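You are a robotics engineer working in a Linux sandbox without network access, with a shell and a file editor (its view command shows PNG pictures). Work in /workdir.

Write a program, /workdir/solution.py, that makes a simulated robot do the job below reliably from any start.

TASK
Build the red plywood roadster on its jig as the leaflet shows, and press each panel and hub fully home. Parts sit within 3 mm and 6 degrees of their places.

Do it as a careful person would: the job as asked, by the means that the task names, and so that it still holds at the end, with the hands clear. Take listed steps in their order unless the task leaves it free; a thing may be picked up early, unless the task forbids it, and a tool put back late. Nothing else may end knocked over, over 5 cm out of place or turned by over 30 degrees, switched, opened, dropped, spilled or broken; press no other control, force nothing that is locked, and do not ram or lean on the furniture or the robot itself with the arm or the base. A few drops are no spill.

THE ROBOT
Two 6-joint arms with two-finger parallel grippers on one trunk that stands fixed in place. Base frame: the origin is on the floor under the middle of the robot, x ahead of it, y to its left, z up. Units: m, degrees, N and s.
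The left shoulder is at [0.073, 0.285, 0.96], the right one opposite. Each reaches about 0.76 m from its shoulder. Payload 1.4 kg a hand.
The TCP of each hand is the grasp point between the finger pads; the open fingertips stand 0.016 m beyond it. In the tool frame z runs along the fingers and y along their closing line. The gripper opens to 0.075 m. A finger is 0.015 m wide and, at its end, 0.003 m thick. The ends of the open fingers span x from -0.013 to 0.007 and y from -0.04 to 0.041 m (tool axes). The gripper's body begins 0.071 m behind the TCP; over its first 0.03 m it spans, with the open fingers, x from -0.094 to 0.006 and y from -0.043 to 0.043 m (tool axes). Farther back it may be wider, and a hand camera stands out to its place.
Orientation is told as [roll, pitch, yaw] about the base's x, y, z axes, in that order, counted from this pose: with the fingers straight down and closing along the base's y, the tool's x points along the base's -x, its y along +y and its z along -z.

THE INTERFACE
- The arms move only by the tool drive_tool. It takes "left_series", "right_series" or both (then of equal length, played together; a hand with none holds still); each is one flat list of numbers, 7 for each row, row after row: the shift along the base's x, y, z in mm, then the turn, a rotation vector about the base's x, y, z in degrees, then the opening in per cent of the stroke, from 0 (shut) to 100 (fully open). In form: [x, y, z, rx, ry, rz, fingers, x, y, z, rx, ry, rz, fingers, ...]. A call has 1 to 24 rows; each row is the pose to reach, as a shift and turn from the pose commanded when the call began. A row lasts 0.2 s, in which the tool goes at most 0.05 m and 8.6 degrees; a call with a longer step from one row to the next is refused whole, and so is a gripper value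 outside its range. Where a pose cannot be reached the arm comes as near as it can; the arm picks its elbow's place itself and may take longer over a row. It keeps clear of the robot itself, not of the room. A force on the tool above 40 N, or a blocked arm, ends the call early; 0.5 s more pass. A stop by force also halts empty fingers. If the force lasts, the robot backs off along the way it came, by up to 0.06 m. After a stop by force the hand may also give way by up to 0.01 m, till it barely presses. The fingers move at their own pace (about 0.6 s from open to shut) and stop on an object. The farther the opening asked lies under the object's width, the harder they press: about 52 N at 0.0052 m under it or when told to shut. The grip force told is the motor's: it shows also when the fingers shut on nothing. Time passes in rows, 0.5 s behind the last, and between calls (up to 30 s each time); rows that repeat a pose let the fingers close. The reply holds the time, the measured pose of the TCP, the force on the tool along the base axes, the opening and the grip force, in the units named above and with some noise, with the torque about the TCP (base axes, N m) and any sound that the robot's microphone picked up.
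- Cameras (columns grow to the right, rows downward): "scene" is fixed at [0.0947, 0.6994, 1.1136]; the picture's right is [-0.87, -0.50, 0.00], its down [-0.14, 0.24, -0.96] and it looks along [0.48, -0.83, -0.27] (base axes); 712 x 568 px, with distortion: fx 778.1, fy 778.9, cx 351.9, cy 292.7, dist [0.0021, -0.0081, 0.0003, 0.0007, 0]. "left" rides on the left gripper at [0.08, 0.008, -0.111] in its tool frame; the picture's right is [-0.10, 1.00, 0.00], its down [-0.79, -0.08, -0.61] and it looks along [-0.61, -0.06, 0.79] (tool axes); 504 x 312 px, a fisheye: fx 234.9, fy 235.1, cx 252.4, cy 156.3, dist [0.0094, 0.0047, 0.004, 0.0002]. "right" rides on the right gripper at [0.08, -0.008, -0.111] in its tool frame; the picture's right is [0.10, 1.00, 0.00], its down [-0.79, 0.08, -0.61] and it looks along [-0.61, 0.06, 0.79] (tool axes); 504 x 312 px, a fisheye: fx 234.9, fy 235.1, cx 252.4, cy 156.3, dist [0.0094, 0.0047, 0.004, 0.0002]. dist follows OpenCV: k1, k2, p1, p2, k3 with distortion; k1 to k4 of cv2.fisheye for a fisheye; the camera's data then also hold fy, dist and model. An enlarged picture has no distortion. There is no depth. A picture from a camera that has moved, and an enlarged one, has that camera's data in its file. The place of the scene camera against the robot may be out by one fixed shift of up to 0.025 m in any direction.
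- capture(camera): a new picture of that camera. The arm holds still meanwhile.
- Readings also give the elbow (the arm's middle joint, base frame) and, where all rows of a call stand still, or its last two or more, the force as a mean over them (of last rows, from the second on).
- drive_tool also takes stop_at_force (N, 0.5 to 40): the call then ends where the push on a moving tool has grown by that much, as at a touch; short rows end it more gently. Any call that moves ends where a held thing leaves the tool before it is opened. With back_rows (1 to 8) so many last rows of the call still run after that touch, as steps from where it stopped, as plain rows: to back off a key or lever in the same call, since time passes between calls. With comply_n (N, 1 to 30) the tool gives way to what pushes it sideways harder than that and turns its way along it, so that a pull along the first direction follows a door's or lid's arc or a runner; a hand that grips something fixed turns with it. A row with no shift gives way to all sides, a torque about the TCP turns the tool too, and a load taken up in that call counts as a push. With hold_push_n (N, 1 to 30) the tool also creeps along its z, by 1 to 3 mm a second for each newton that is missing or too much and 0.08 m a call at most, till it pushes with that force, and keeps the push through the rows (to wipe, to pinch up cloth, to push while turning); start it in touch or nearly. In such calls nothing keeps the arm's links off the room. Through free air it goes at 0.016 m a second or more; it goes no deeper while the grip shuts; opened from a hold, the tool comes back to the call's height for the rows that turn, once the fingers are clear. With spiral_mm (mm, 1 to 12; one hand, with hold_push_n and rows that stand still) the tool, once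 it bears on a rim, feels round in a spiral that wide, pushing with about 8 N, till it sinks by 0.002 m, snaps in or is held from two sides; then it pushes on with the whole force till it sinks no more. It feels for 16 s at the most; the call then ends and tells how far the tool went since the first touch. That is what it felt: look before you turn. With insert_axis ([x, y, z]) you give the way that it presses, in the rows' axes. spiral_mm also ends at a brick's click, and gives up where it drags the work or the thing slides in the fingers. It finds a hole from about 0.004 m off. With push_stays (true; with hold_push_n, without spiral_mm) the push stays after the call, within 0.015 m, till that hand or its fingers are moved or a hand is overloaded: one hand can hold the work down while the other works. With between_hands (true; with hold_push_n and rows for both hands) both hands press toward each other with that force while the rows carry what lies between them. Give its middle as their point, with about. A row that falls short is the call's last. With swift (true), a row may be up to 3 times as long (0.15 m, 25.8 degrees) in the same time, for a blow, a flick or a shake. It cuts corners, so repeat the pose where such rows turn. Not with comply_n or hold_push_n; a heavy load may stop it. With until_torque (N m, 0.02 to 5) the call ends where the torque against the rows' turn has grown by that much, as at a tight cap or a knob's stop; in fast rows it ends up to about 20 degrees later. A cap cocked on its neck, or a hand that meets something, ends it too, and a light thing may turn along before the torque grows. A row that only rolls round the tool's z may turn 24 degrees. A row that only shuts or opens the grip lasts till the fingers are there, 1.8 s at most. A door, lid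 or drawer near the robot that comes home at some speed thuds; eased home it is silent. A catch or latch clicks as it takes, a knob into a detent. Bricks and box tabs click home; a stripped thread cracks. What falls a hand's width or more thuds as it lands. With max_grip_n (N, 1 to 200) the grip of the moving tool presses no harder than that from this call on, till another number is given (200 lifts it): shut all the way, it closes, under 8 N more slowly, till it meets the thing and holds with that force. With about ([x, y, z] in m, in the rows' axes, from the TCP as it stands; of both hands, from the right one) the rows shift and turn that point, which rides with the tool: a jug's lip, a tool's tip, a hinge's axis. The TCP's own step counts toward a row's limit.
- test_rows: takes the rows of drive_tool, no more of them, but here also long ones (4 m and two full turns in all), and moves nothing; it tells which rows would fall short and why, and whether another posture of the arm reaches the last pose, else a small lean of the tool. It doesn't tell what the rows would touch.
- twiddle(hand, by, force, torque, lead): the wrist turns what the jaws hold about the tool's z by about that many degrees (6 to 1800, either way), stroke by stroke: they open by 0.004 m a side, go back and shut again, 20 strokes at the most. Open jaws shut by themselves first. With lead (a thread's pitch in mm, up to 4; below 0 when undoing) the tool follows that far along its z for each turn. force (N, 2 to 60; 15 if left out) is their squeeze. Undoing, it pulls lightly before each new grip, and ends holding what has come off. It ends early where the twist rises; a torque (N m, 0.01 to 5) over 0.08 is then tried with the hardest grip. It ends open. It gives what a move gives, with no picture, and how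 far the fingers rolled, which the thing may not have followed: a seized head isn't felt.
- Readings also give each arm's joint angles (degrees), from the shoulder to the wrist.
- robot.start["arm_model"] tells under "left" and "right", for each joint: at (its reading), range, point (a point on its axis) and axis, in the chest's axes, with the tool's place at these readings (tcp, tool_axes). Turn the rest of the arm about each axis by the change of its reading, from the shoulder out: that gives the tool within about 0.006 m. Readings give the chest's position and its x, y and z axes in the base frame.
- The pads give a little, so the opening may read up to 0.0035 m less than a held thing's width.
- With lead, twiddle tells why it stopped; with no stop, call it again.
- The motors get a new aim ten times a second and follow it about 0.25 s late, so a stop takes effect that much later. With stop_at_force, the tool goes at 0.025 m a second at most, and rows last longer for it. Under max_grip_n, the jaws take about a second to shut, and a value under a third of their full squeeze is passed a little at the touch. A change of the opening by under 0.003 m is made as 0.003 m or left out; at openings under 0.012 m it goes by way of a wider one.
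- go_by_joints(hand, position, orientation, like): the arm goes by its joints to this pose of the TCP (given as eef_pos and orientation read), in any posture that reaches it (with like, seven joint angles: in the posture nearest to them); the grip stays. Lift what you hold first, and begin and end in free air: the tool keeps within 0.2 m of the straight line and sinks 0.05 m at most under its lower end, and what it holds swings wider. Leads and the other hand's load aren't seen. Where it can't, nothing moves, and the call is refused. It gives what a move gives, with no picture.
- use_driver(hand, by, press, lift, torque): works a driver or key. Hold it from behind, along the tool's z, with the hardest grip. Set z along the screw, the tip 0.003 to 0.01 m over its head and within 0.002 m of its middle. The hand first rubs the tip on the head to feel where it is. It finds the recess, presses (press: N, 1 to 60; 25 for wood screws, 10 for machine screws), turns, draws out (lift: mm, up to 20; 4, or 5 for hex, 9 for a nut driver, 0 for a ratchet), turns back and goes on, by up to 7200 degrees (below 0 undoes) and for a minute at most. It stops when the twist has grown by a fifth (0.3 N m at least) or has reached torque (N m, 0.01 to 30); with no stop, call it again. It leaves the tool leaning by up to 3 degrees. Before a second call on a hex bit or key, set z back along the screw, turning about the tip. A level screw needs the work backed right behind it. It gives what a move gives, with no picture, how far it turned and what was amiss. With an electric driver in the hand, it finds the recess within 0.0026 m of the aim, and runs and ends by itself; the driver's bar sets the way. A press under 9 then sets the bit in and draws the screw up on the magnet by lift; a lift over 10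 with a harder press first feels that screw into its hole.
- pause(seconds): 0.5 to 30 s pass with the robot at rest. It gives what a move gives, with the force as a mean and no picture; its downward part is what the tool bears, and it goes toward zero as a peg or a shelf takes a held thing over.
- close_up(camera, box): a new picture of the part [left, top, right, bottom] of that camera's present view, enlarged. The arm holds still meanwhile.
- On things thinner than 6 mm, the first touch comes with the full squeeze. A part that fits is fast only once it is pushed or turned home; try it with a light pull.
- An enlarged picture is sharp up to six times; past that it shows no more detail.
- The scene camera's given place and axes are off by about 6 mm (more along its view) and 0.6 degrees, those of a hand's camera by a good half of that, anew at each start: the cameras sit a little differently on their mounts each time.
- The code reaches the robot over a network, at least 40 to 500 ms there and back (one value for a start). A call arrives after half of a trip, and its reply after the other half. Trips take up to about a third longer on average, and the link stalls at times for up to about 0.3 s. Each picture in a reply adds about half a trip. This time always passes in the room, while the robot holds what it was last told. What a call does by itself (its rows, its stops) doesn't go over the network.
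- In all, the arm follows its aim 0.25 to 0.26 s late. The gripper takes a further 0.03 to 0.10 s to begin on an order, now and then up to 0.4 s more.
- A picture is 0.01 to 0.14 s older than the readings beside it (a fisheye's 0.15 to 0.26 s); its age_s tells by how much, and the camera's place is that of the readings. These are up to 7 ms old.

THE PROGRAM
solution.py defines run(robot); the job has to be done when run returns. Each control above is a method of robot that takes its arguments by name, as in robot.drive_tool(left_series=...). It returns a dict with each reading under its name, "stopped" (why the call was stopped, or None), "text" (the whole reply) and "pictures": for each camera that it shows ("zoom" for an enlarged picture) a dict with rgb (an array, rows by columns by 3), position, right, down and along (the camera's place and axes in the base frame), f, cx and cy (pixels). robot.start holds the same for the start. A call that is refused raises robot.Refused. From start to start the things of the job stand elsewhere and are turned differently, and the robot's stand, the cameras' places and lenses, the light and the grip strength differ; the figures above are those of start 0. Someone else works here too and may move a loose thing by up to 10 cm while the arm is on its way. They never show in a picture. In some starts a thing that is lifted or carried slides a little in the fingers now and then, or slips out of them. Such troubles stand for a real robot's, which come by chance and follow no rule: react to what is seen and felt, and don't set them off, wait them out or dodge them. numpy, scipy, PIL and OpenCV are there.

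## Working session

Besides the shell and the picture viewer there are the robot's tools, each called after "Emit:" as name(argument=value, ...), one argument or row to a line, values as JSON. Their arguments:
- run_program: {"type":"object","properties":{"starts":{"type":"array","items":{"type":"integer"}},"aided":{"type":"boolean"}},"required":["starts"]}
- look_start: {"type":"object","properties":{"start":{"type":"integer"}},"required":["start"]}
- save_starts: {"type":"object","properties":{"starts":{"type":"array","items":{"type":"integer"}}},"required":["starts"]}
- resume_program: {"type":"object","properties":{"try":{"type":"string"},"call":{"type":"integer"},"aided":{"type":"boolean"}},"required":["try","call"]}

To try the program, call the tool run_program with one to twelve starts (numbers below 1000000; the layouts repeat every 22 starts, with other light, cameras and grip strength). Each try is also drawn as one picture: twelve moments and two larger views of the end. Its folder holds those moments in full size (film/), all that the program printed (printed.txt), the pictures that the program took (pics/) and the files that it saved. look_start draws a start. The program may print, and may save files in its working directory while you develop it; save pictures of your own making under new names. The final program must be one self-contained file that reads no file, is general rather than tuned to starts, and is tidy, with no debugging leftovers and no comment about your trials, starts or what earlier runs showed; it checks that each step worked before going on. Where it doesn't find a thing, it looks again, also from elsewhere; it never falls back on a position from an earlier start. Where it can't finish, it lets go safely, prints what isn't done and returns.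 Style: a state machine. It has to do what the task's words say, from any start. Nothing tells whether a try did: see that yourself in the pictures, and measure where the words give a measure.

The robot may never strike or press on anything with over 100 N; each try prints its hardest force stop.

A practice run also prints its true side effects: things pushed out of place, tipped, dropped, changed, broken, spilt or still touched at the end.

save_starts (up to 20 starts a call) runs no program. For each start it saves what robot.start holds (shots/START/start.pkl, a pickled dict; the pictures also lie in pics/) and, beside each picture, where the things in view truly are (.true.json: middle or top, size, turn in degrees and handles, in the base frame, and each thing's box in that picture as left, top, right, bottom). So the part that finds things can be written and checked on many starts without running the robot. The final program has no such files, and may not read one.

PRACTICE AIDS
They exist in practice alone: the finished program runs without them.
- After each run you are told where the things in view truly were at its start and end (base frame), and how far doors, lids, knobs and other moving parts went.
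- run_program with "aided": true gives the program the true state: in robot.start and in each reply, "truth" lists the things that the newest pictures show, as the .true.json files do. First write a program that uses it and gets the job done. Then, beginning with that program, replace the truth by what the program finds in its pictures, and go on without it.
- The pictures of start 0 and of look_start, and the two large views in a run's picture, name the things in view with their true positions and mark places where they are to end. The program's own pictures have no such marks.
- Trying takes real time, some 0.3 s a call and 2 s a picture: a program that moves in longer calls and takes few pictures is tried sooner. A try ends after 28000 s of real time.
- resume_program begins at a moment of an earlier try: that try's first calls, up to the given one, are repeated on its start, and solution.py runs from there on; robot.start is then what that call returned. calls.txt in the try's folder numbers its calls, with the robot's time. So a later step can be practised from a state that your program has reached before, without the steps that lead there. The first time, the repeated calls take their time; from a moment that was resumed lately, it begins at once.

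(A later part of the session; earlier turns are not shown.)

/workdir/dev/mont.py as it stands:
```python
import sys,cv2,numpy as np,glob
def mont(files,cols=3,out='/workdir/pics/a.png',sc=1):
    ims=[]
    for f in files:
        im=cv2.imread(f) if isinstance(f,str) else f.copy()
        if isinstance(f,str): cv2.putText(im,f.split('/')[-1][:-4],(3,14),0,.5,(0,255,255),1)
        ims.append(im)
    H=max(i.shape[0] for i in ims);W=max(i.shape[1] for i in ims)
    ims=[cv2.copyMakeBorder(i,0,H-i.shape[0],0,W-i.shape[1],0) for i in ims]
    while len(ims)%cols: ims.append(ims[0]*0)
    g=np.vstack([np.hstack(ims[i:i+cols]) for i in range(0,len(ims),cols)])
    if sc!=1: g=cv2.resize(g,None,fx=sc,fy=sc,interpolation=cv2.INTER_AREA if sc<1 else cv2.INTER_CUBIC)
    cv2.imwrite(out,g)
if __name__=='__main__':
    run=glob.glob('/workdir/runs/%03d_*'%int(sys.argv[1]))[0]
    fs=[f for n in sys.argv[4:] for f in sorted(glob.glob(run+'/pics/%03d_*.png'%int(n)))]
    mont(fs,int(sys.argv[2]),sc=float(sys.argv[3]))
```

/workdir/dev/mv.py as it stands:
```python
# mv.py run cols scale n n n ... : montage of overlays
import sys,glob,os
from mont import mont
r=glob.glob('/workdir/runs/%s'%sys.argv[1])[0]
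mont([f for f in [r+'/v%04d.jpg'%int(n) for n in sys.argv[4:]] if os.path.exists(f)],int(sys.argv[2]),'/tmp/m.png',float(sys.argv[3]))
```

```bash
cd /workdir; cp -r src src_c16a; cat dev/sum.sh; dev/sum.sh runs/051_* 2>&1 | cut -c1-220 | head -70
```

```text
#!/bin/bash
# compact summary of runs: pushes per part, troubles
for r in "$@"; do echo "## $r"; python3 - $r <<'P'
import sys,re
out='';
for l in open(sys.argv[1]+'/log.txt'):
    if not l.strip(): continue
    n=l.split()[0][1:];b=l.split('] ',1)[-1].strip()
    if b.startswith('== push '): w=b.split();out+=' %s%s'%(w[2],'*' if w[3]=='True' else '') if w[3]=='True' else '.'
    elif re.match(r"== [a-z ]+ [\d.]+ \[",b) and 'hub' not in b.split()[2:3] and not b.startswith(('== hold','== press')): out+='\n%5s %s %s'%(n,re.match(r"== ([a-z ]+) [\d.]+",b).group(0)[3:],''.join(x[0] for x in re.findall(r"'(\w+)'",b)))
    elif b.startswith('swept'): out+='~'
    elif b.startswith('chamfer'): out+='^'
    elif b.startswith('spun'): v=re.findall(r'\[(.*?)\]',b);out+=' spun%.0f%+.0f'%(float(v[0].split()[4]),float(v[1].split()[4]))
    elif b.startswith('== again'): out+=' [again '+b.split()[2][0]+']'
    elif b.startswith('== final'): m=re.search(r'(True|False) (True|False) (.*)',b); out+=' =>'+('' if m.group(1)=='True' else 'UNSEEN')+re.sub(r'\s+',' ',m.group(3))
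    elif b.startswith('TROUBLE') or 'Error' in b or 'Trouble:' in b: out+='\n      !! %s %s\n'%(n,b[:130])
    elif b.startswith('!!') and 'thud' in b: out+=' THUD@'+n
print(out.strip('\n'))
P
done
## runs/051_start164
   38 left side 15.10 lrr =>[-0.1 0.1 1.3 -0. 0.7 0.1] [again l]. 20* =>[ 0. 0. 0. 0.1 0. -0. ]
  157 right side 30.80 lrr 14* =>[ 0. 0. 0. -0. 0. -0.]
  289 rear wall 4.90 rr~. 20* =>[-0. 0. 0. 0. 0. -0.]
  359 front wall 3.50 ll 14* =>[ 0. 0. -0. 0. 0. 0.]
  436 tailboard 8.20 rr 14* =>[ 0. 0. -0. 0. 0. -0.]
  507 radiator 3.20 ll 14* =>[ 0. 0. 0. 0. -0. 0.]
  564 rear deck 5.30 rr~ =>[-0. 0. 0.1 -0. 0. -0.1]
  617 engine cover 7.20 rr~.. 26* =>[-0. -0. 0.1 -0. -0. -0. ]
  689 windscreen 6.90 ll~~~. 20* =>[-0. -0. -0.1 -0. -0. 0. ]
  764 rear left wheel 13.80 ll =>[-0.1 1.6 -0.9 -0.1 -1.7 0.2]
  820 rear right wheel 4.90 rr =>[-0. -0.4 -0.9 0.6 1.7 -0.6]
  877 front left wheel 4.70 rr =>[-0.2 0.4 -0.8 0. 0.7 0.1]
  933 front right wheel 3.90 rr =>[-0.3 -0.1 -0.9 0. 2.3 0. ]
  995 rear left hub 24.40 rll^ 14* =>[ 0. 0.2 0. 0.1 0. -0. ]
 1098 rear right hub 12.60 rr spun0-0
 1116 rear right hub 10.70 rr.. 26* =>[ 0. 0. -0.1 -0. -0. -0.1]
 1183 front left hub 16.70 rr spun-0+0
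 1210 front left hub 13.70 rr^^~.. 26* =>[ 0. -0. -0. -0. 0. -0.]
 1303 front right hub 11.70 rr^. 20* =>[-0. -0.1 -0.1 -0. 0. -0. ]
## runs/051_start165
   35 left side 3.90 ll. 20* =>[-0. 0.1 -0. 0.1 0. 0. ]
   96 right side 23.10 ll 14* =>[ 0. 0. 0. -0. 0. 0.]
  151 rear wall 4.90 ll~ 14* =>[-0. 0. -0. 0. 0. -0.]
  223 front wall 3.50 ll~~. 20* =>[ 0. 0. -0. 0. 0. -0.]
  290 tailboard 4.80 rr~~ 14* =>[ 0. 0. -0. 0. -0. -0.1]
  366 radiator 3.30 ll. 20* =>[ 0. 0. -0. 0. -0. -0.]
  425 rear deck 3.40 rr~. 20* =>[-0. -0. 0.1 -0. 0. 0. ]
  490 engine cover 5.30 rr~.. 26* =>[ 0. 0. 0.1 0. -0.1 0. ]
  560 windscreen 4.80 ll 14* =>[-0. -0.1 -0. 0. -0. 0. ]
  625 rear left wheel 5.30 rr =>[-0.2 0.1 -0.6 -0.1 0.2 -0.1]
  696 rear right wheel 3.60 rr^ =>[-0. -0.6 -0.9 -0.6 -2.1 0.8]
  760 front left wheel 3.80 rr =>[-0.6 0. -0.3 -0.2 -1.3 0.1]
  814 front right wheel 3.50 rr^ =>[-0.2 -0.5 -0.8 0.7 2.2 -1. ]
  883 rear left hub 11.90 rr spun-0+0
  904 rear left hub 10.80 rr spun-0-0
  923 rear left hub 10.80 rr spun-0-0
  942 rear left hub 10.90 rr spun-0-0
  968 rear left hub 12.00 rr.. 26* =>[-0. 0. 0. -0. -0. 0.]
 1031 rear right hub 9.90 rr spun-0+0
 1050 rear right hub 8.20 rr. 20* =>[ 0. -0. -0.1 -0.1 0. -0.1]
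 1123 front left hub 8.90 rr~. 20* =>[-0. 0. 0. -0. -0. -0.]
 1191 front right hub 11.00 rr spun-0+0
 1211 front right hub 8.70 rr^ 14* =>[-0. -0.1 -0.1 -0. 0. -0. ]
## runs/051_start166
   35 left side 3.70 ll~~ 14* =>[-0. 0.1 -0. 0.1 0. -0. ]
  104 right side 21.80 rr =>[-0.2 0.3 1.5 0.6 0.5 0. ] [again r] 14* =>[-0. -0. 0. -0. -0. -0.]
  219 rear wall 5.10 ll~~ 14* =>[-0. 0. -0. 0. 0. 0.]
  287 front wall 3.30 ll 14* =>[ 0. 0. -0. 0. 0. -0.]
  353 tailboard 31.70 lrll. 20* =>[ 0. 0. -0. 0. 0. 0.]
  472 radiator 3.10 ll~~~ 14* =>[ 0. -0. -0. 0. 0. -0.1]
  536 rear deck 4.70 rr
      !! 558 TROUBLE Setback in pick: the right arm stopped: stopped in row 7 (right hand): the held thing left the tool; the commanded pose is

  576 rear deck 8.70 rr 14* =>[-0. 0. 0.1 0. 0. -0. ]
  629 engine cover 4.80 rr~.. 26* =>[ 0. -0.1 0.1 -0. -0. -0.1]
  693 windscreen 6.30 ll~~~. 20* =>[-0. -0.1 -0. 0. 0. -0. ]
  815 rear left wheel 6.50 ll~^ =>[-0.2 0.6 -0.6 -0.1 1.7 -0. ]
  892 rear right wheel 4.80 rr =>[-0. -0.1 -0.6 -0.1 -1.4 1.4]
  954 front left wheel 4.70 rr^ =>[-0.5 1.1 0.1 -0.6 0.1 -0.4]
 1014 front right wheel 3.80 rr =>[-0.3 -0.1 -0.9 -0. 2.2 0.1]
 1080 rear left hub 24.50 rll~. 20* =>[ 0.1 0.2 -0. 0. -0. -0. ]
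 1181 rear right hub 14.50 rr spun0+0
 1200 rear right hub 14.10 rr^ 14* =>[ 0. -0. -0.1 -0.1 -0. -0. ]
 1273 front left hub 15.80 rr spun-0-0
 1295 front left hub 14.60 rr spun-0+0
 1318 front left hub 11.80 rr spun0+0
 1336 front left hub 11.60 rr^. 20* =>[-0. -0. -0. -0. -0. -0.]
 1415 front right hub 27.80 lrr 14* =>[ 0. -0. -0.1 -0.1 0. -0. ]
## runs/051_start167
```

View /workdir/runs/051_start172/film.png

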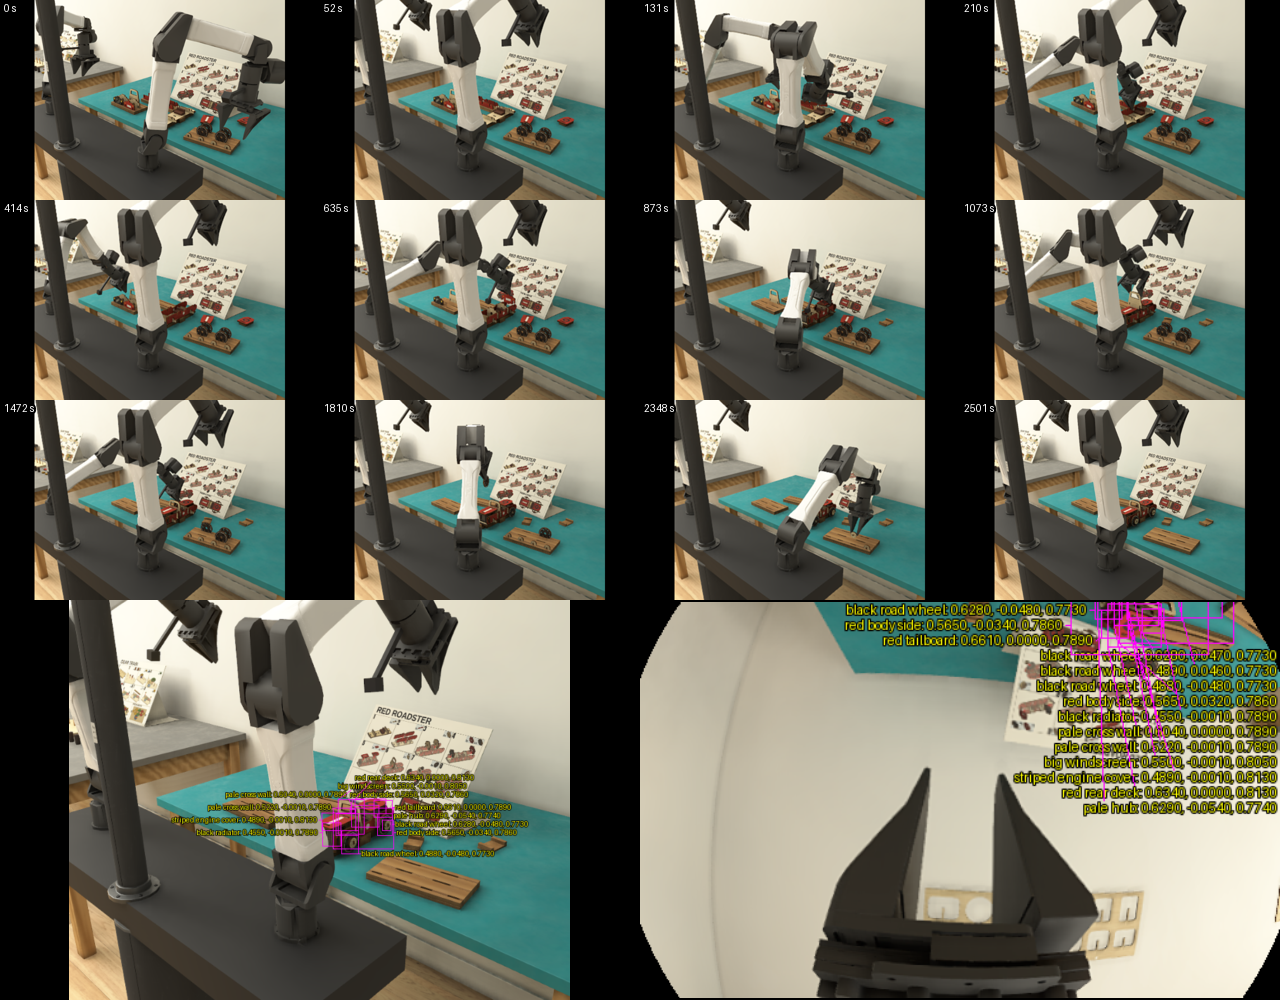

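```bash
cd /workdir; for n in 168 169 172 175; do dev/sum.sh runs/051_start$n | grep -B2 -A2 -E '!!|THUD' | cut -c1-190; echo; done; for n in 164 165 166 167 168 169 170 172 173 174 175 183; do echo -n "$n "; dev/sum.sh runs/051_start$n | grep windscreen | cut -c1-120 | tr '\n' '|'; echo; done; grep -l -i thud runs/051_*/log.txt
```

```text
  763 front left wheel 4.20 ll =>[ 0.2 0.5 -1. -0.1 -1.1 0.1]
  833 front right wheel 4.00 rr =>UNSEEN[ 0.7 0.3 0.5 3.2 -0. 0.6]
      !! 896 TROUBLE Setback in regrasp: the front right wheel is out of reach
 =>[-0.7 -1.4 0.6 0.4 -3.9 -0.1]
  907 rear left hub 11.30 ll spun0-0

  878 front right wheel 4.00 rr =>[ 0. -0.1 -1. 0.2 -0.3 0.1]
  947 rear left hub 14.40 ll spun0+0
  968 rear left hub 12.20 ll THUD@992
      !! 992 TROUBLE Setback in offer: the left arm stopped: stopped in row 2 (left hand): the held thing left the tool; the commanded pose is 

 1020 rear left hub 22.60 rll^.. 26* =>[0. 0.2 0. 0. 0. 0.1]


  620 engine cover 4.30 rr~.. 26* =>[ 0. -0. 0.1 0. -0. 0. ]
  674 windscreen 7.70 ll~~~~~~~~~
      !! 753 TROUBLE Setback in insert: the windscreen does not go in
 14* =>[-0. -0. -0.1 -0. 0. 0. ]
  792 rear left wheel 7.60 ll =>[ 0.8 -0. 0.6 -1.5 -0.3 -0.8]
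--
 1248 front left hub 12.00 rr^. 20* =>[-0. -0. -0. -0. 0. -0.]
 1312 front right hub 40.10 rlrr
      !! 1342 TROUBLE Setback in hand_over: the hub is not where it was

      !! 1358 TROUBLE Setback in hand_over: the hub is not where it was

      !! 1374 TROUBLE Setback in hand_over: the hub is not where it was

      !! 1390 TROUBLE Setback in hand_over: the hub is not where it was

      !! 1406 TROUBLE Setback in hand_over: the hub is not where it was

      !! 1408 TROUBLE Setback in hand_over: no grasp on the hub will do
^ 14* =>[ 0.1 -0. -0.1 -0. 0. -0. ]

164   689 windscreen 6.90 ll~~~. 20* =>[-0. -0. -0.1 -0. -0. 0. ]|
165   560 windscreen 4.80 ll 14* =>[-0. -0.1 -0. 0. -0. 0. ]|
166   693 windscreen 6.30 ll~~~. 20* =>[-0. -0.1 -0. 0. 0. -0. ]|
167   796 windscreen 5.50 ll 14* =>[-0.1 -0. -0. 0. 0.1 -0. ]|
168   596 windscreen 7.20 ll. 20* =>[-0. 0. -0.1 -0. 0. 0. ]|
169   617 windscreen 4.70 ll 14* =>[-0.1 -0. -0. -0. 0. -0.1]|
170   691 windscreen 8.50 ll~. 20* =>[-0. -0.1 -0. -0. 0. -0. ]|
172 
173   694 windscreen 7.20 rr~~~~~ 14* =>[-0. -0. -0.1 0. 0. -0. ]|
174   679 windscreen 6.00 ll~~ 14* =>[-0.1 0. -0.1 0. 0. 0.1]|
175   674 windscreen 7.70 ll~~~~~~~~~|      !! 753 TROUBLE Setback in insert: the windscreen does not go in|
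183   690 windscreen 8.30 ll~ 14* =>[-0. -0. -0.1 -0. 0.1 -0. ]|
runs/051_start169/log.txtTraceback (most recent call last):
  File "<stdin>", line 12, in <module>
AttributeError: 'NoneType' object has no attribute 'group'
Traceback (most recent call last):
  File "<stdin>", line 12, in <module>
AttributeError: 'NoneType' object has no attribute 'group'
```

```bash
cd /workdir; wc -l src/*; sed -n 1,330p src/90_job.py
```

```text
    99 src/10_geometry.py
   248 src/20_solids.py
   144 src/30_models.py
   208 src/40_vision.py
    73 src/45_search.py
   143 src/47_stray.py
    99 src/50_world.py
    81 src/55_kinematics.py
   313 src/60_arm.py
   399 src/70_planner.py
   254 src/80_cell.py
   592 src/90_job.py
  2653 total
# --------------------------------------------------------------------------------------------------------------- job

HOVER, LIFT, SHOVE, PATIENCE = 4.0, 45.0, 18.0, 7
PUSHES = (14, 20, 26, 32, 39, 46)


class Job(Cell):
    """The state machine. Each state is a method that returns the name of the next one."""

    def __init__(self, robot):
        super().__init__(robot)
        self.state, self.places, self.built = "survey", leaflet(), {}
        self.car = self.stubs = self.place = self.part = self.route = self.home = self.stumble = None
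        self.setbacks, self.shuffles, self.guessed = 0, 0, set()
        self.pressers, self.shoved, self.inspected = [], [], []

    def run(self):
        while self.state:
            self.step()

    def step(self):
        try:
            self.state = getattr(self, self.state)()
        except (Trouble, ValueError, cv2.error) as trouble:
            print(f"Setback in {self.state}: {trouble}")
            self.setbacks += 1
            self.stumble = self.state
            if self.route:
                self.arm.handicap += 7 if self.arm.load and not self.arm.empty else 2
            endings = {"give_up": "finish", "finish": "report"}
            self.state = endings.get(self.state, "recover" if self.setbacks <= PATIENCE else "give_up")

    # What is known of the part in hand

    @property
    def arm(self):
        return self.route[0].arm

    @property
    def way(self):
        return self.car.pose[:3, :3] @ self.place.way

    def seat(self, height):
        """The part's pose at a height before its home."""
        return self.car.pose @ shift(-self.place.way * height) @ self.home

    def misfit(self):
        """How the part lies against its home, in the car's axes."""
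        return difference(inverse(self.car.pose) @ self.part.pose, self.home)

    def height(self):
        return -self.misfit()[:3] @ self.place.way

    def choose_home(self, pose):
        self.home = min(self.place.poses, key=lambda home: norm(difference(self.car.pose @ home, pose)))

    def engaged(self):
        """Whether the part has found its slots or its stub."""
        misfit = self.misfit()
        return (self.height() < self.place.entry - (3 if self.place.level else 1.5)
                and norm(square_to(self.place.way, misfit[:3])) < 4 and norm(misfit[3:]) < 20)

    def in_the_way(self):
        """The rack or stand that leaves no room to bring a wheel to its stub, if it may be pushed any farther."""
        ghosts = [Body("ghost", SHAPES[self.place.kind], self.car.pose @ shift(offset) @ self.place.poses[0])
                  for offset in (0 * Z, -self.place.way * (self.place.entry + HOVER + 2))]
        return next((holder for holder in self.found.values() if self.place.kind == "wheel" and holder.name != "jig"
                     and self.shoved.count(holder) < 2 and clearance(ghosts, [holder]) < 5), None)

    def stages(self):
        """Offsets from home: where the part is let go, where it is lined up, and where it arrives over the car."""
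        before = -self.way * (self.place.entry + HOVER)
        return [-self.way * self.place.loose, before, before + (60 * Z - 6 * self.way if self.place.level else 35 * Z)]

    def source(self, pose, way=-Z, push=None):
        return Site([pose], [0 * way, -20 * way, -LIFT * way], self.obstacles(self.part), push=push)

    def target(self, spare=0):
        """The part's place on the car, with so many mm of reach to spare."""
        stages = self.stages() + [self.stages()[-1] + spare * X] * (spare > 0)
        return Site(self.car.pose @ np.array(self.place.poses), stages, self.obstacles(self.part), 3,
                    None if self.place.kind == "wheel" else self.way, self.place.level)

    # Looking

    def watch(self, arm, bodies, points, wide=False):
        """Looks at some bodies from a hand and from aside. Tells whether the last of them was seen."""
        views = [arm.view()] if wide else []
        views += [self.rig.overseer.view(points), arm.view(points)]
        seen = [self.follow(views, body) for body in bodies][-1]
        if seen and bodies[-1].name == "hub" and self.state in ("spin", "pick", "carry"):
            self.find_spin(bodies[-1], views)
        return seen

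    def unsettle(self, amount):
        """Allows for the part having slid in the fingers, by about so many mm."""
        self.world.shake(self.part, self.part.carrier.pose @ shift(PINCH), (amount, 0.1, amount),
                         amount * np.array([0.7, 2.3, 0.7]))

    def observe(self, wide=False):
        """Looks at the part and the car."""
        arm, part = self.arm, self.part
        self.world.blur(arm.play, 0.8, 0.3)
        self.world.blur(self.car, 0.1, (0.15, 0.15, 0.6 if self.place.level else 0.15))
        if part.carrier is arm.tool:
            self.unsettle(1 if wide else 0.3)
        points = np.vstack([part.probes, apply(self.seat(0), part.shape.probes)])
        return self.watch(arm, [self.car, part], widened(points, max(26 - part.shape.radius, 0)), wide)

    # Handling

    def take(self, hold, way, landmarks, pose):
        """Brings the open fingers along a way to the part, whose pose a function tells, and shuts them on it.
        At a hub in its pocket they do not follow its spin, lest one of them come to rest on the rack."""
        part, arm, grasp, stray = self.part, hold.arm, hold.grasp, self.part.carrier is self.world.table
        way, planned = square_to((pose() @ grasp.approach)[:3, 1], way), pose()

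        def goal(back):
            turned = difference(pose(), planned)[3:]
            if norm(turned) > 18:
                raise Trouble(f"the {part.name} is turned otherwise than was thought")
            spin = turned @ planned[:3, 1] if in_pocket(part) else 0
            return shift(-way * back) @ pose() @ turn(-spin * Y) @ grasp.approach

        arm.grip(grasp.opening)
        self.travel(arm, arm.joints_for(goal(LIFT)))
        if not self.watch(arm, [*landmarks, part], part.probes, True):
            raise Trouble(f"the {part.name} is not where it was")
        arm.way_out = [-20 * way, (20 - LIFT) * way]
        arm.move(goal(20))
        arm.servo(goal(20), spread((4, max(grasp.opening - grasp.width, 6) / 4, 4), (2, 3, 2), arm.tool.pose))
        arm.move(goal(7 if stray else 3), speed=30)
        self.watch(arm, [*landmarks, part], widened(apply(goal(0), [PINCH]), 32))
        if stray:
            arm.servo(goal(6.5), spread((1.3, 0.8, 1.5), (1.5, 2, 1.5), arm.tool.pose))
            arm.move(goal(1), speed=20)
        arm.servo(goal(0), spread((1.3, 1.0, 1.1), (1.5, 2, 1.5), arm.tool.pose))
        arm.grip(0)
        note("== width", arm.width, grasp.width, difference(arm.tool.pose, goal(0)))
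        if abs(arm.width + 0.8 - grasp.width) > 3:
            discourage(part.name, grasp)
            raise Trouble(f"the fingers missed the {part.name}")
        local = inverse(arm.tool.pose) @ part.pose @ grasp.approach @ inverse(grasp.pose)
        local = twist(np.r_[0, 0, 0, np.degrees(np.cross(local[:3, :3] @ grasp.pose[:3, 1], Y))], PINCH) @ local
        local = shift(0, -apply(local, grasp.pose[:3, 3])[1], 0) @ local
        self.world.put(part, arm.tool, arm.tool.pose @ local)
        self.unsettle(1)

    def release(self, arm):
        """Opens the fingers no wider than there is room for, and takes them away."""
        grasp = next((hold.grasp for hold in self.route or [] if hold.arm is arm), None)
        if grasp and arm.way_out:
            arm.grip(max(arm.opening, min(grasp.width + 6, grasp.opening)))
        arm.leave()

    def line_up(self):
        """Brings the part just before its first gate."""
        place = self.place
        tolerance = spread((0.8, 1.2, 0.8) if place.level else (1, 1, 3), (1.2, 0.9, 0.7 + place.level))
        for _ in range(3):
            if not self.observe():
                raise Trouble(f"the {place.name} is out of sight")
            if self.arm.servo(self.seat(place.entry + HOVER - place.level), tolerance, self.part, 5) == 0:
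                break

    def bear(self, poses, force):
        """Takes the part through some poses under a light push."""
        smooth = self.place.level and jerkiness(self.arm.linkage.effect(self.part.middle), self.way) < 0.3
        aims = self.arm.bearing(poses, force, self.part, smooth)
        self.arm.send(aims[1:] + aims[-1:] * 2)

    def advance(self, height, force):
        self.bear(line(self.part.pose, self.seat(height), 15), force * self.way)

    def sweep(self, reach, drag, force):
        """Slides the part over its seat and on by a reach, under a push and against a drag. Tells how short it fell."""
        reach, middle = self.car.pose[:3, :3] @ reach, self.seat(self.height())
        end = shift(reach) @ middle
        poses = line(self.part.pose, middle, 8) if norm(difference(middle, self.part.pose)) > 1 else []
        self.bear([self.part.pose] + poses + line(middle, end, 5), force * self.way + drag * unit(reach))
        return (end - self.part.pose)[:3, 3] @ unit(reach)

    def pass_gate(self, gate, axis):
        level = self.place.level
        if self.height() > gate + 10:
            self.arm.move(self.seat(gate + 4), self.part, 30)
        self.advance(min(self.height(), gate) - 4, 0.01)
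        drag = 0.5
        for attempt in range(9):
            if self.observe() is False and level:
                raise Trouble(f"the {self.place.name} is out of sight")
            note("  gate", gate, self.misfit().round(1), self.arm.force)
            if self.height() < gate - 2:
                return
            if level and (abs(self.misfit()[2]) > 1.4 or attempt == 5):
                self.arm.move(self.seat(gate + HOVER - 1), self.part, 30)
                self.line_up()
                self.advance(gate - 4, 0.01)
                drag = 0.5
                continue
            if level and self.height() < gate - (0.6, 0, 2)[attempt % 3]:
                lift = -np.sign(self.misfit()[2]) * (-1) ** (attempt in (3, 7))
                self.arm.send(self.arm.bearing([self.arm.tool.pose] * 4, 5 * self.way + (2 + attempt % 3) * lift * Z))
                self.arm.relax()
                note("  chamfer", lift, self.misfit().round(1), self.arm.force)
                continue
            astray = np.abs(self.misfit()[:2])
            if not level and astray.max() > 0.7:
                axis = (X, Y)[astray.argmax()]
            sense = -np.sign(self.misfit()[:3] @ axis)
            short = self.sweep(sense * (1.0 + 0.3 * attempt) * axis, drag, 2 - 0.5 * level)
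            note("  swept", sense, drag, self.misfit().round(1), self.arm.force)
            self.advance(self.height() - 2, 2 if level else 2.5 + 0.5 * attempt * (astray.max() < 0.7))
            drag = np.clip(drag + 0.2 * short, 0, 3)
        raise Trouble(f"the {self.place.name} does not go in")

    def back_out(self):
        """Draws a wheel or a hub off its stub, and sees that it is off, lest the car be lifted with it."""
        for _ in range(3):
            if self.height() < self.place.entry + 2:
                self.arm.move(self.seat(self.place.entry + 2 * HOVER), self.part, 25)
                self.observe()
        self.arm.way_out = [LIFT * Z]

    def put_down(self, arm):
        """Lays what an arm holds on a free spot of the table, as flat as the grasp allows."""
        part, obstacles = arm.load[0], self.obstacles()[1:]
        normal = (part.local @ part.shape.slabs[0].pose)[:3, 2]
        leans = [turn(angle * axis) @ DOWN for angle in (0, 25, -25, 45, -45) for axis in (X, Y)]
        leans.sort(key=lambda lean: -abs(lean[2, :3] @ normal))
        spots = [self.found["jig"].pose[:3, 3] + (x, y * arm.side, 0)
                 for x in range(-110, 100, 25) for y in range(90, 470, 25)]
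        spots.sort(key=lambda spot: -min(body.distance(spot[None], 60) for body in obstacles))
        for room, lean, spot in itertools.product((20, 3), leans, spots):
            tool = turn(heading(spot - SHOULDER * (1, arm.side, 1)) * Z) @ lean
            bodies = arm.ghost.at(tool, arm.width + 8) + [Body(part.name, part.shape, part.local, arm.ghost.tool)]
            lowest = [body.probes[:, 2].min() for body in bodies]
            tool = arm.ghost.tool.pose = shift(spot + (1.5 - min(lowest)) * Z - square_to(Z, bodies[-1].middle)) @ tool
            in_reach = slack(arm.joints_for(np.array([tool, shift(LIFT * Z) @ tool]))).min() > 5
            if in_reach and lowest[-1] < min(lowest) + 6 and clearance(bodies, obstacles, room) >= room:
                self.travel(arm, arm.joints_for(shift(LIFT * Z) @ tool))
                arm.move(tool, speed=30)
                self.world.put(part, self.world.table, part.pose, 5, 10)
                arm.grip(arm.width + 8)
                arm.withdraw(-LIFT * tool[:3, 2], 30)
                return
        raise Trouble(f"there is no room to put the {part.name} down")

    # The states

    def survey(self):
        self.look_round()
        if self.missing():
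            raise Trouble("not found: " + ", ".join(self.missing()))
        if self.car is None:
            self.car, = self.world.carried(self.found["jig"])
            self.stubs = self.world.add(Body("stubs", None, carrier=self.car))
        return "choose"

    def choose(self):
        """Chooses the next place, the part for it and the way to bring it there. A stray part comes first."""
        place = next((place for place in self.places if place not in self.built), None)
        if place is None:
            return "finish"
        self.rig.snapped, self.pressers = False, []
        if place is not self.place:
            self.place, self.setbacks, self.shuffles = place, 0, 0
            for arm in self.rig.arms:
                arm.handicap = 0
            if place.behind and self.inspected.count(place) < 3:
                return "inspect"
        if self.in_the_way():
            return "make_room"
        loose, racked = ([part for holder in holders for part in self.world.carried(holder) if part.name == place.kind]
                         for holders in ([self.world.table], self.found.values()))
        options, spare = [], (10 if self.shuffles else 25) * (place.kind == "hub")
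        for self.part in loose or racked:
            route = best_route(self.rig, self.part, self.source(self.part.pose), self.target(spare))
            options.append((route_cost(route), self.part, route))
        cost, self.part, self.route = min(options, key=lambda option: option[0])
        if self.route is None:
            raise Trouble(f"the {place.name} is out of reach")
        note("==", place.name, round(cost, 1), [hold.arm.name for hold in self.route])
        grasp = self.route[0].grasp
        return "spin" if place.kind == "hub" and grasp.approach is not grasp.pose else "pick"

    def inspect(self):
        """Sees whether the wheel that a hub is to hold is still home. A jolt may shake it along its stub, or off it."""
        place, self.part, self.route = self.place.behind, None, None
        wheel, arm = self.built[place], self.rig.arms[int(place.way @ Y > 0)]
        self.inspected.append(self.place)
        self.rest(self.rig.other(arm))
        self.look_out(arm, OUTLOOKS[0])
        before = self.world.state()
        self.world.blur(wheel, (0.5, 3, 0.5), (2, 12, 2))
        fits = [self.recognise([view], wheel) for view in self.close_views(widened(wheel.probes, 12))]
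        gone = verdict(fits) < 0.25 and sum(fit.support for fit in fits) > 60 and not any(fit.good for fit in fits)
        astray = (place.poses[0] - inverse(self.car.pose) @ wheel.pose)[:3, 3] @ place.way
        note("  wheel there", verdict(fits), sum(fit.support for fit in fits), astray)
        if not gone and astray < 4:
            self.world.restore(before)
            return "choose"
        self.place, self.part = place, self.built.pop(place)
        return "search"

    def make_room(self):
        """Pushes a rack or stand a little away from the car, with the shut fingers."""
        holder, self.part, self.route = self.in_the_way(), None, None
        self.shoved.append(holder)
        choices = list(shoves(holder, -self.way, apply(self.car.pose, self.place.poses[0][:3, 3])))
        site = Site([holder.pose], [0 * Z, 20 * Z, LIFT * Z], self.obstacles(), 0)
        holds = [hold for arm in self.rig.arms for hold in site.holds(arm, choices, 1)]
        if not holds:
            raise Trouble(f"the {holder.name} is in the way and out of reach")
        hold = min(holds, key=lambda hold: hold.cost)
        arm, tool = hold.arm, hold.grasp.pose
        note("== shove", holder.name, arm.name, hold.cost)
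        self.rest(self.rig.other(arm))
        arm.grip(0)
        self.travel(arm, arm.joints_for(shift(LIFT * Z) @ holder.pose @ tool))
        self.watch(arm, [self.car, holder], widened(apply(holder.pose @ tool, [PINCH]), 60), True)
        arm.way_out = [LIFT * Z]
        for height in (20, 0):
            goal = shift(height * Z) @ holder.pose @ tool
            arm.move(goal, speed=30)
            arm.servo(goal, spread(2.5, 4), tries=3)
        arm.move(shift(-(SHOVE + 7) * self.way) @ goal, speed=20)
        arm.withdraw(4 * self.way, 20)
        arm.leave()
        holder.pose = shift(-SHOVE * self.way) @ holder.pose
```

```bash
cd /workdir; sed -n 330,600p src/90_job.py
```

```text
        holder.pose = shift(-SHOVE * self.way) @ holder.pose
        self.world.blur(holder, (6, 6, 0), (0, 0, 6))
        self.watch(arm, [self.car, holder], holder.probes, True)
        return "choose"

    def shuffle(self):
        """Counts the moves that only serve to get another grasp, lest they go on for ever."""
        self.shuffles += 1
        if self.shuffles % 6 == 0:
            raise Trouble(f"no grasp on the {self.part.name} will do")

    def spin(self):
        """Turns a hub in its pocket, so that the arm will reach the car with a grasp across its level diameter."""
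        self.shuffle()
        part, rack, grasp = self.part, self.part.carrier, self.route[0].grasp
        spun = part.local @ grasp.approach @ inverse(grasp.pose)
        start, end = self.source(part.pose), self.source(rack.pose @ spun)
        holds = [hold for arm in self.rig.arms for hold in end.holds(arm, PASSING["hub"], 1, start)]
        if not holds:
            raise Trouble("the hub is out of reach")
        self.route = [min(holds, key=lambda hold: hold.cost)]
        arm = self.arm
        self.rest(self.rig.other(arm))
        self.take(self.route[0], -Z, [rack], lambda: part.pose)
        arm.move(shift(2 * Z) @ rack.pose @ spun, part, 45)
        self.world.put(part, rack, rack.pose @ spun, 0.7, (1, 5, 1))
        self.release(arm)
        self.watch(arm, [rack, part], part.probes)
        note("spun", difference(spun, part.usual), difference(part.local, spun))
        part.usual = part.local
        return "choose"

    def pick(self):
        holder = self.part.carrier
        self.rest(self.rig.other(self.arm))
        self.arm.synchronise()
        self.take(self.route[0], -Z, [holder] if holder in self.found.values() else [], lambda: self.part.pose)
        if holder in self.found.values():
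            self.world.blur(holder, (5, 5, 0), (0, 0, 2))
        if self.part.name == "hub":
            self.world.blur(self.part, 0.5, (1, 6, 1))
        self.arm.way_out = [20 * Z, (LIFT - 20) * Z]
        self.arm.leave()
        return "carry"

    def carry(self):
        """Sees how the part has come to lie in the fingers, and plans the rest of its way from that."""
        arm, part, planned = self.arm, self.part, self.route[0].grasp
        if not self.watch(arm, [part], part.probes):
            raise Trouble(f"the {part.name} is out of sight")
        grasp = Grasp(inverse(part.local), planned.width, (planned.opening - planned.width) / 2, 0, fit=planned.fit)
        note("held off plan by", difference(grasp.pose, planned.pose))
        target = self.target()
        route = best_route(self.rig, part, None, target, Hold(arm, grasp, None, 0))
        slip = difference(grasp.pose @ shift(PINCH), planned.pose @ shift(PINCH))
        in_reach = len(self.route) > 2 or np.isfinite(target.costs(arm, [grasp]).min())
        if norm(slip[:3]) < 2.5 and norm(slip[3:]) < 8 and in_reach and len(self.route) > 1:
            route = min(route, self.route, key=lambda way: route_cost(way) + 2 * (way is self.route))
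        if route is None:
            raise Trouble(f"the {part.name} cannot be brought to its place as it is held")
        note([hold.arm.name for hold in route], route_cost(route))
        self.route = route
        return "offer" if len(route) == 2 else "hand_over"

    def hand_over(self):
        self.shuffle()
        given, taken = self.route[:2]
        giver, part = given.arm, self.part
        self.rest(taken.arm)
        self.travel(giver, giver.joints_for(taken.pose, part))
        self.unsettle(1)
        self.watch(giver, [part], part.probes)
        self.take(taken, (part.pose @ taken.grasp.pose)[:3, 2], [], lambda: part.pose)
        self.route, taken.arm.way_out = self.route[1:], []
        giver.way_out = [-BACK_OFF * giver.tool.pose[:3, 2]]
        giver.grip(given.grasp.opening)
        giver.leave()
        self.rest(giver)
        return "carry"

    def offer(self):
        arm, place, part = self.arm, self.place, self.part
        self.choose_home(self.route[-1].pose)
        self.rest(self.rig.other(arm))
        self.travel(arm, arm.joints_for(shift(self.stages()[-1]) @ self.seat(0), part))
        self.observe(True)
        arm.way_out = [LIFT * Z]
        arm.move(self.seat(place.entry + HOVER + 1), part)
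        self.line_up()
        return "insert"

    def insert(self):
        arm, place = self.arm, self.place
        arm.way_out = [-self.way * (place.entry + HOVER), LIFT * Z]
        for gate, axis in place.gates:
            if self.height() > gate - 2:
                self.pass_gate(gate, axis)
        if place.level and self.height() > 2:
            arm.move(self.seat(2), self.part, 20)
        self.advance(self.height() - 3 if place.level else 0, 1.5 if place.kind == "wheel" else 2.5)
        self.observe()
        note("  gate end", self.misfit().round(1), arm.force)
        central = abs(apply(self.route[0].grasp.pose, PINCH)[0]) < 45
        return "press" if central and place.kind != "wheel" else "let_go"

    def press(self):
        """Pushes harder and harder, till the part snaps home."""
        arm, push = self.arm, self.car.pose[:3, :3] @ self.place.push
        self.pressers.append(arm)
        for force in PUSHES[:len(self.pressers) + 3]:
            light, hard = (arm.bearing([arm.tool.pose], amount * push)[0] for amount in (2, force))
            if self.rig.snapped or not arm.can_aim([hard]):
                break
            try:
                arm.send([*np.linspace(light, hard, 4), hard, hard, hard, *np.linspace(hard, light, 4)[1:], light])
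            except Trouble:
                if arm.empty:
                    break
            note("== push", force, self.rig.snapped, self.misfit().round(1), arm.width)
        self.world.loosen(self.car, *CAR_PLAY, 0.5)
        return "square_up" if self.rig.snapped and self.place is self.places[-1] else "let_go"

    def square_up(self):
        """Sets the car straight again in the play of its jig, by the last hub."""
        car, part = self.car, self.part
        self.arm.relax()
        for _ in range(4):
            self.observe()
            askew = difference(car.usual, car.local)
            note("askew", askew)
            if abs(askew[5]) < 0.6:
                break
            middle = car.carrier.pose @ car.usual
            self.bear(line(part.pose, moved(part.pose, difference(middle @ self.home, self.seat(0))), 6),
                      0.7 * np.sign(askew[5]) * np.cross(Z, unit(self.home[:3, 3])))
            self.arm.relax()
            self.world.loosen(car, *CAR_PLAY, 0.5)
        return "let_go"

    def let_go(self):
        arm, part, place = self.arm, self.part, self.place
        if not arm.empty:
            arm.relax()
            if not (self.observe() is not False and self.engaged() or self.rig.snapped):
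                raise Trouble(f"the {place.name} is not in its place")
        if place.kind != "hub":
            arm.way_out = [LIFT * Z]
        self.world.put(part, self.stubs if place.level else self.car,
                       self.seat(0 if self.rig.snapped else max(self.height(), 1)), 0.1, 0.1)
        self.release(arm)
        return "check"

    def check(self):
        """Sees whether the part is home, has to be pressed again, is the wrong way round or has got lost."""
        part, place = self.part, self.place
        self.world.loosen(self.car, *CAR_PLAY, 0.85)
        if not self.rig.snapped:
            self.world.blur(part, (1, 2, 1) if place.level else 1.5, 5 if place.level else 2)
        seen = self.observe(True)
        note("== final", place.name, seen, self.rig.snapped, self.misfit().round(1))
        if not self.rig.snapped and not (seen and self.engaged()):
            return "search"
        if self.rig.snapped or place.kind == "wheel" and self.height() < 3:
            self.built[place], part.pose = part, self.seat(0)
            return "choose"
        if len(self.pressers) > 2 and part in self.guessed:
            self.guessed.remove(part)
            self.world.put(part, self.world.table, reversed_pose(part, part.pose), 0.5, 0.5)
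            return "choose"
        if len(self.pressers) > 4:
            print(f"The {place.name} does not snap home.")
            return "give_up"
        return "regrasp"

    def regrasp(self):
        """Takes a part that is in its place but not home anew, with a grasp that is chosen for pushing."""
        place = self.place
        way = self.way if place.kind == "hub" else -Z
        site = self.source(self.seat(self.height()), way, None if place.kind == "wheel" else self.way)
        choices = GRASPS[place.kind] + PRESSING.get(place.kind, [])
        holds = [hold for arm in self.rig.arms for hold in site.holds(arm, choices, 1)]
        if not holds:
            raise Trouble(f"the {place.name} is out of reach")
        self.route = [min(holds, key=lambda hold: hold.cost + 2 * self.pressers.count(hold.arm))]
        note("== again", self.arm.name, self.route[0].cost)
        self.rest(self.rig.other(self.arm))
        self.take(self.route[0], way, [self.car], lambda: self.seat(self.height()))
        self.observe()
        return "insert"

    def recover(self):
        """Gets the hands clear after a setback, and goes on from where the part is now."""
        part, lost = self.part, False
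        for arm in self.rig.arms:
            if arm.load and (arm.empty or self.rig.snapped):
                lost = not self.rig.snapped
                self.world.put(part, self.world.table if lost else self.stubs if self.place.level else self.car,
                               part.pose if lost else self.seat(0))
        if self.stumble in ("insert", "press", "let_go") and self.place.level and self.arm.load:
            self.back_out()
        for arm in sorted(self.rig.arms, key=lambda arm: len(arm.load)):
            arm.leave() if arm.load else self.release(arm)
        if self.car is None or part is None or self.missing():
            return "survey"
        if part.carrier.name == "tool":
            if self.stumble == "carry":
                self.rest(self.arm)
            if self.stumble != "carry" or self.setbacks % 3:
                self.unsettle(2)
                self.route = self.route[:1]
                return "carry"
            self.put_down(self.arm)
        return "check" if part.carrier in (self.car, self.stubs) else "search"

    def search(self):
        """Finds a part that has slipped, fallen or been moved, alone or with its rack."""
        part, holder, last = self.part, self.part.carrier, self.part.pose
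        for arm in self.rig.arms:
            arm.grip(0)
            if not arm.empty and self.route and arm is self.arm:
                self.world.put(part, arm.tool, arm.tool.pose @ inverse(self.route[0].grasp.pose))
                self.unsettle(3)
                return "carry"
        views = [self.look_out(arm, OUTLOOKS[0]) for arm in self.rig.arms]
        if not self.confirm(part, [last], self.close_views(widened(part.probes, 15))):
            self.world.put(part, self.world.table, shift(0, 0, -1000))
            if "rack" in holder.name and not any(self.follow([view], holder) for view in views):
                self.world.put(part, holder, last)
                self.mislay(holder)
                self.part = None
                return "survey"
            if not self.seek(part, last):
                part.pose, self.setbacks = last, self.setbacks + PATIENCE // 2
                raise Trouble(f"the {part.name} is nowhere to be seen")
            if part.name in REVERSIBLE:
                self.guessed.add(part)
        self.choose_home(part.pose)
        if self.engaged():
            self.world.put(part, self.stubs if self.place.level else self.car, part.pose, 1, 2)
            return "regrasp"
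        if part.carrier in (self.car, self.stubs):
            self.world.put(part, self.world.table, part.pose, 1, 2)
        return "choose"

    def give_up(self):
        for arm in self.rig.arms:
            arm.leave()
            if arm.load and not arm.empty:
                self.put_down(arm)
        return "finish"

    def finish(self):
        for arm in self.rig.arms:
            self.rest(arm)
        return "report"

    def report(self):
        undone = [place.name for place in self.places if place not in self.built]
        print("Not done: " + ", ".join(undone) if undone else "The roadster is built.")


def run(robot):
    Job(robot).run()
```

```bash
cd /workdir; cat dev/lg.sh; W=170 dev/lg.sh runs/051_start175 1312 1420 | head -70
```

```text
#!/bin/bash
# lg.sh run from to [extra grep -v pattern]
awk -F'[][ ]' -v a=$2 -v b=$3 '$2>=a && $2<=b' /workdir/runs/$1/log.txt | grep -v "s0 m0\|test_rows\|travel [a-z]* 0.00${4:+\|$4}" | sed 's/^\[\([0-9]*\) [0-9]*s\] */\1 /; s/  */ /g; s/\[ /[/g' | cut -c1-${W:-130}awk: fatal: cannot open file `/workdir/runs/runs/051_start175/log.txt' for reading: No such file or directory
```

```bash
cd /workdir; W=150 dev/lg.sh 051_start175 1312 1440 | grep -vE 'servo|pulse|^[0-9]+ $' | head -80
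```

```text
1312 see wheel Z q0.71 s166 m1 [-0.4 -0.3 0.1 0.1 -7.8 -0.1]
1312 see wheel S q0.88 s465 m5 [-0.1 -0.5 -0.5 -0. -1.2 0. ]
1312 wheel there 0.81 631.29 0.80
1312 STATE choose front right hub t=1750
1312 == front right hub 40.10 ['right', 'left', 'right', 'right']
1312 STATE pick front right hub t=1750
1319 see wheel rack F q0.97 s106 m1 [-0.3 -0.7 -0. -0. 0.1 0.1]
1319 see wheel rack S q0.81 s52 m1 [-0.3 -0.1 -0. 0. 0. -0.1]
1319 see wheel rack Z q0.50 s42 m6 [0.2 0. 0.1 -0. 0.1 0.1]
1319 see hub F q0.82 s16 m0 [-0.1 0.1 -0. 0.3 0. 0.1]
1319 see hub S q0.83 s51 m1 [-0. 0.1 -0. -1. 0.4 -0.1]
1319 see hub Z q0.58 s41 m1 [0.1 -0.1 -0. -0.3 -0.1 0. ]
1319 spin -55 0.62 0.55
1323 see wheel rack S q0.83 s46 m0 [-0. -0. -0. 0. 0. 0.]
1323 see wheel rack Z q0.49 s37 m1 [0.3 0.7 0.7 -0. -0.1 0.1]
1323 see hub S q0.86 s43 m0 [-0. 0. -0. -0.1 0.1 -0. ]
1323 see hub Z q0.52 s34 m1 [0. 0.3 0.2 -0. -0.1 0.1]
1323 spin 30 0.58 0.49
1327 == width 4.80 6 [-0.04 0.19 -0.06 0.19 0.37 0.05]
1329 STATE carry front right hub t=1782
1331 see hub S q0.91 s46 m0 [-0. -0.2 -0.3 -0.9 0.6 -0.1]
1331 see hub Z q0.92 s37 m5 [-0.2 -1.7 0.6 -0.5 0.4 -0.2]
1331 spin 25 0.72 0.68
1331 held off plan by [0.57 0.18 -1. -0.62 -2.69 0.78]
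1331 ['right', 'left', 'right', 'right'] 39.36
1331 STATE hand_over front right hub t=1782
1335 see hub Z q0.84 s29 m0 [0. -0.3 0.4 -0. -0.3 -0.1]
1342 TROUBLE Setback in hand_over: the hub is not where it was
1342 STATE recover front right hub t=1802
1342 STATE carry front right hub t=1802
1344 see hub Z q0.91 s29 m0 [-0. -0.2 0.3 0. -0. 0. ]
1344 spin 60 0.19 0.00
1344 held off plan by [-0.84 -0.06 -0.42 0.07 -0.16 -0.29]
1344 ['right', 'left', 'right', 'right'] 47.41
1344 STATE hand_over front right hub t=1802
1351 see hub Z q0.93 s30 m0 [-0. -0.2 0.3 -0.9 -0.4 -0.2]
1358 see hub Z q0.92 s7 m0 BAD [0.1 -0. -0.2 0. 0.1 -0. ]
1358 TROUBLE Setback in hand_over: the hub is not where it was
1358 STATE recover front right hub t=1830
1358 STATE carry front right hub t=1830
1360 see hub Z q0.94 s30 m0 [0. 0.1 -0.1 -0.5 -0.1 -0.1]
1360 spin 60 0.17 0.00
1360 held off plan by [-0.62 0.09 0.18 -0.24 -1.44 -0.14]
1360 ['right', 'left', 'right', 'right'] 54.66
1360 STATE hand_over front right hub t=1830
1367 see hub Z q0.91 s30 m0 [0. 0.2 -0.3 -0.3 0. -0.4]
1374 see hub Z q0.87 s8 m0 BAD [0.2 -0. -0.1 -0.1 0.1 -0.1]
1374 TROUBLE Setback in hand_over: the hub is not where it was
1374 STATE recover front right hub t=1855
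1374 STATE carry front right hub t=1855
1376 see hub Z q0.91 s34 m0 [0.1 0.6 -0.5 -2.7 -0.4 -1.1]
1376 spin 60 0.17 0.00
1376 held off plan by [-0.2 -0.1 1.26 0.38 -3.43 0.26]
1376 ['right', 'left', 'right', 'right'] 63.93
1376 STATE hand_over front right hub t=1855
1383 see hub Z q0.91 s31 m0 [0.1 -0.5 0.5 0.8 0.3 0.3]
1390 TROUBLE Setback in hand_over: the hub is not where it was
1390 STATE recover front right hub t=1882
1390 STATE carry front right hub t=1882
1392 see hub Z q0.87 s30 m0 [0. -0.1 0.1 1.1 0.5 0.3]
1392 spin 75 0.21 0.00
1392 held off plan by [0.09 0. -1.15 -0.09 2.16 -0.06]
1392 ['right', 'left', 'right', 'right'] 69.15
1392 STATE hand_over front right hub t=1882
1399 see hub Z q0.92 s31 m0 [-0.1 0.2 0.1 -0.4 -0.2 -0.1]
1406 see hub Z q0.89 s8 m0 BAD [0.2 0. 0.1 0. -0. 0. ]
1406 TROUBLE Setback in hand_over: the hub is not where it was
1406 STATE recover front right hub t=1909
1406 STATE carry front right hub t=1909
1408 see hub Z q0.98 s30 m0 [0.1 0.4 -0.4 0.8 0.4 0.2]
1408 spin 50 0.20 0.00
1408 held off plan by [0.57 -0.02 0.47 0.11 0.41 0.09]
1408 ['right', 'left', 'right', 'left', 'left'] 68.64
1408 STATE hand_over front right hub t=1909
1408 TROUBLE Setback in hand_over: no grasp on the hub will do
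1408 STATE recover front right hub t=1909
1408 STATE carry front right hub t=1909
1410 see hub Z q0.97 s32 m0 [0. 0. -0. 0.6 0.2 0.2]
1410 spin 50 0.19 0.00
1410 held off plan by [0.24 -0. -0.1 0.03 0.66 0.02]
```

```bash
cd /workdir; W=150 dev/lg.sh 051_start175 1410 1480 | grep -vE 'servo|pulse|^[0-9]+ $' | head -40; ls runs/051_start175 | grep -E '^v13[3-5]' | tr '\n' ' '; cd dev; python3 mv.py 051_start175 4 0.6 1335 1340 1341 1342 1356 1357 1358 1351 2>&1 | tail -2
```

```text
1410 see hub Z q0.97 s32 m0 [0. 0. -0. 0.6 0.2 0.2]
1410 spin 50 0.19 0.00
1410 held off plan by [0.24 -0. -0.1 0.03 0.66 0.02]
1410 ['right', 'left', 'right', 'left', 'left'] 68.95
1410 STATE hand_over front right hub t=1909
1419 see hub S q0.82 s49 m0 [0. 0.3 0.2 -2. 0.7 -0.4]
1419 see hub Z q0.99 s10 m0 BAD [-0. -0. 0.1 0. -0.1 -0. ]
1426 see hub F q0.73 s8 m1 BAD [-0.3 -1.3 0.4 -0.1 -0.1 -0. ]
1426 see hub S q0.83 s51 m0 [0. 0.3 -0.1 -0.5 0.1 -0.2]
1426 see hub Z q0.89 s28 m1 [-0.3 0.2 0.3 0. 0. -0.3]
1430 see hub S q0.79 s49 m1 [0.1 0.1 -0.1 -0.2 0.1 -0.1]
1430 see hub Z q0.81 s18 m0 [-0.1 0.2 -0.1 -0. -0.1 0. ]
1433 == width 4.80 6 [-0.16 -0.59 1.22 0.25 0.23 -0.08]
1438 STATE carry front right hub t=1966
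1440 see hub S q0.90 s85 m0 [-0.2 -0. 0.4 -1.1 0.5 -0.6]
1440 see hub Z q0.89 s32 m0 [-0.1 -0.1 0.3 -0.1 0.1 -0. ]
1440 spin 0 0.77 0.77
1440 held off plan by [0.1 -0.06 1.2 0.03 1.54 0.28]
1440 ['left', 'right', 'left', 'left'] 52.79
1440 STATE hand_over front right hub t=1966
1447 see hub S q0.93 s80 m1 [0.5 -0.4 0.8 -0.7 -0.3 -0.5]
1447 see hub Z q0.87 s16 m0 [-0. 0.1 -0.1 -0.1 0. 0.1]
1453 see hub F q0.91 s16 m1 [-0.6 1.7 0.3 0.1 0.1 0. ]
1453 see hub S q0.63 s68 m65 [-0.2 -0.2 -0.6 -0.6 -0.3 -0.3]
1453 see hub Z q0.89 s33 m2 [0.2 -1.5 0.7 0.1 -0. -0. ]
1459 see hub Z q0.88 s41 m1 [-0.6 -0.3 0.8 0.1 -0.1 -0.2]
1461 == width 5.10 6 [-0.8 0.23 -0.16 0.47 0.31 0.39]
1466 STATE carry front right hub t=2014
1468 see hub Z q0.94 s30 m2 [0.4 -1.1 0.3 -0.5 -0.1 -0.3]
1468 spin -90 0.00 0.00
1468 held off plan by [-1.5 0.01 0.91 0.18 -1.17 -0.09]
1468 ['right', 'left', 'left'] 41.44
1468 STATE hand_over front right hub t=2014
1472 see hub Z q0.96 s30 m0 [-0.2 -0.4 0.4 0.3 0.2 0.4]
1480 see hub F q0.72 s8 m1 BAD [1.5 1.2 -1.3 0. -0. -0. ]
1480 see hub Z q0.94 s40 m3 [-0.1 2.6 -1.7 0.2 -0.1 0. ]
v1330.jpg v1331.jpg v1334.jpg v1335.jpg v1340.jpg v1341.jpg v1342.jpg v1343.jpg v1344.jpg v1350.jpg v1351.jpg v1356.jpg v1357.jpg v1358.jpg v1359.jpg 
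```

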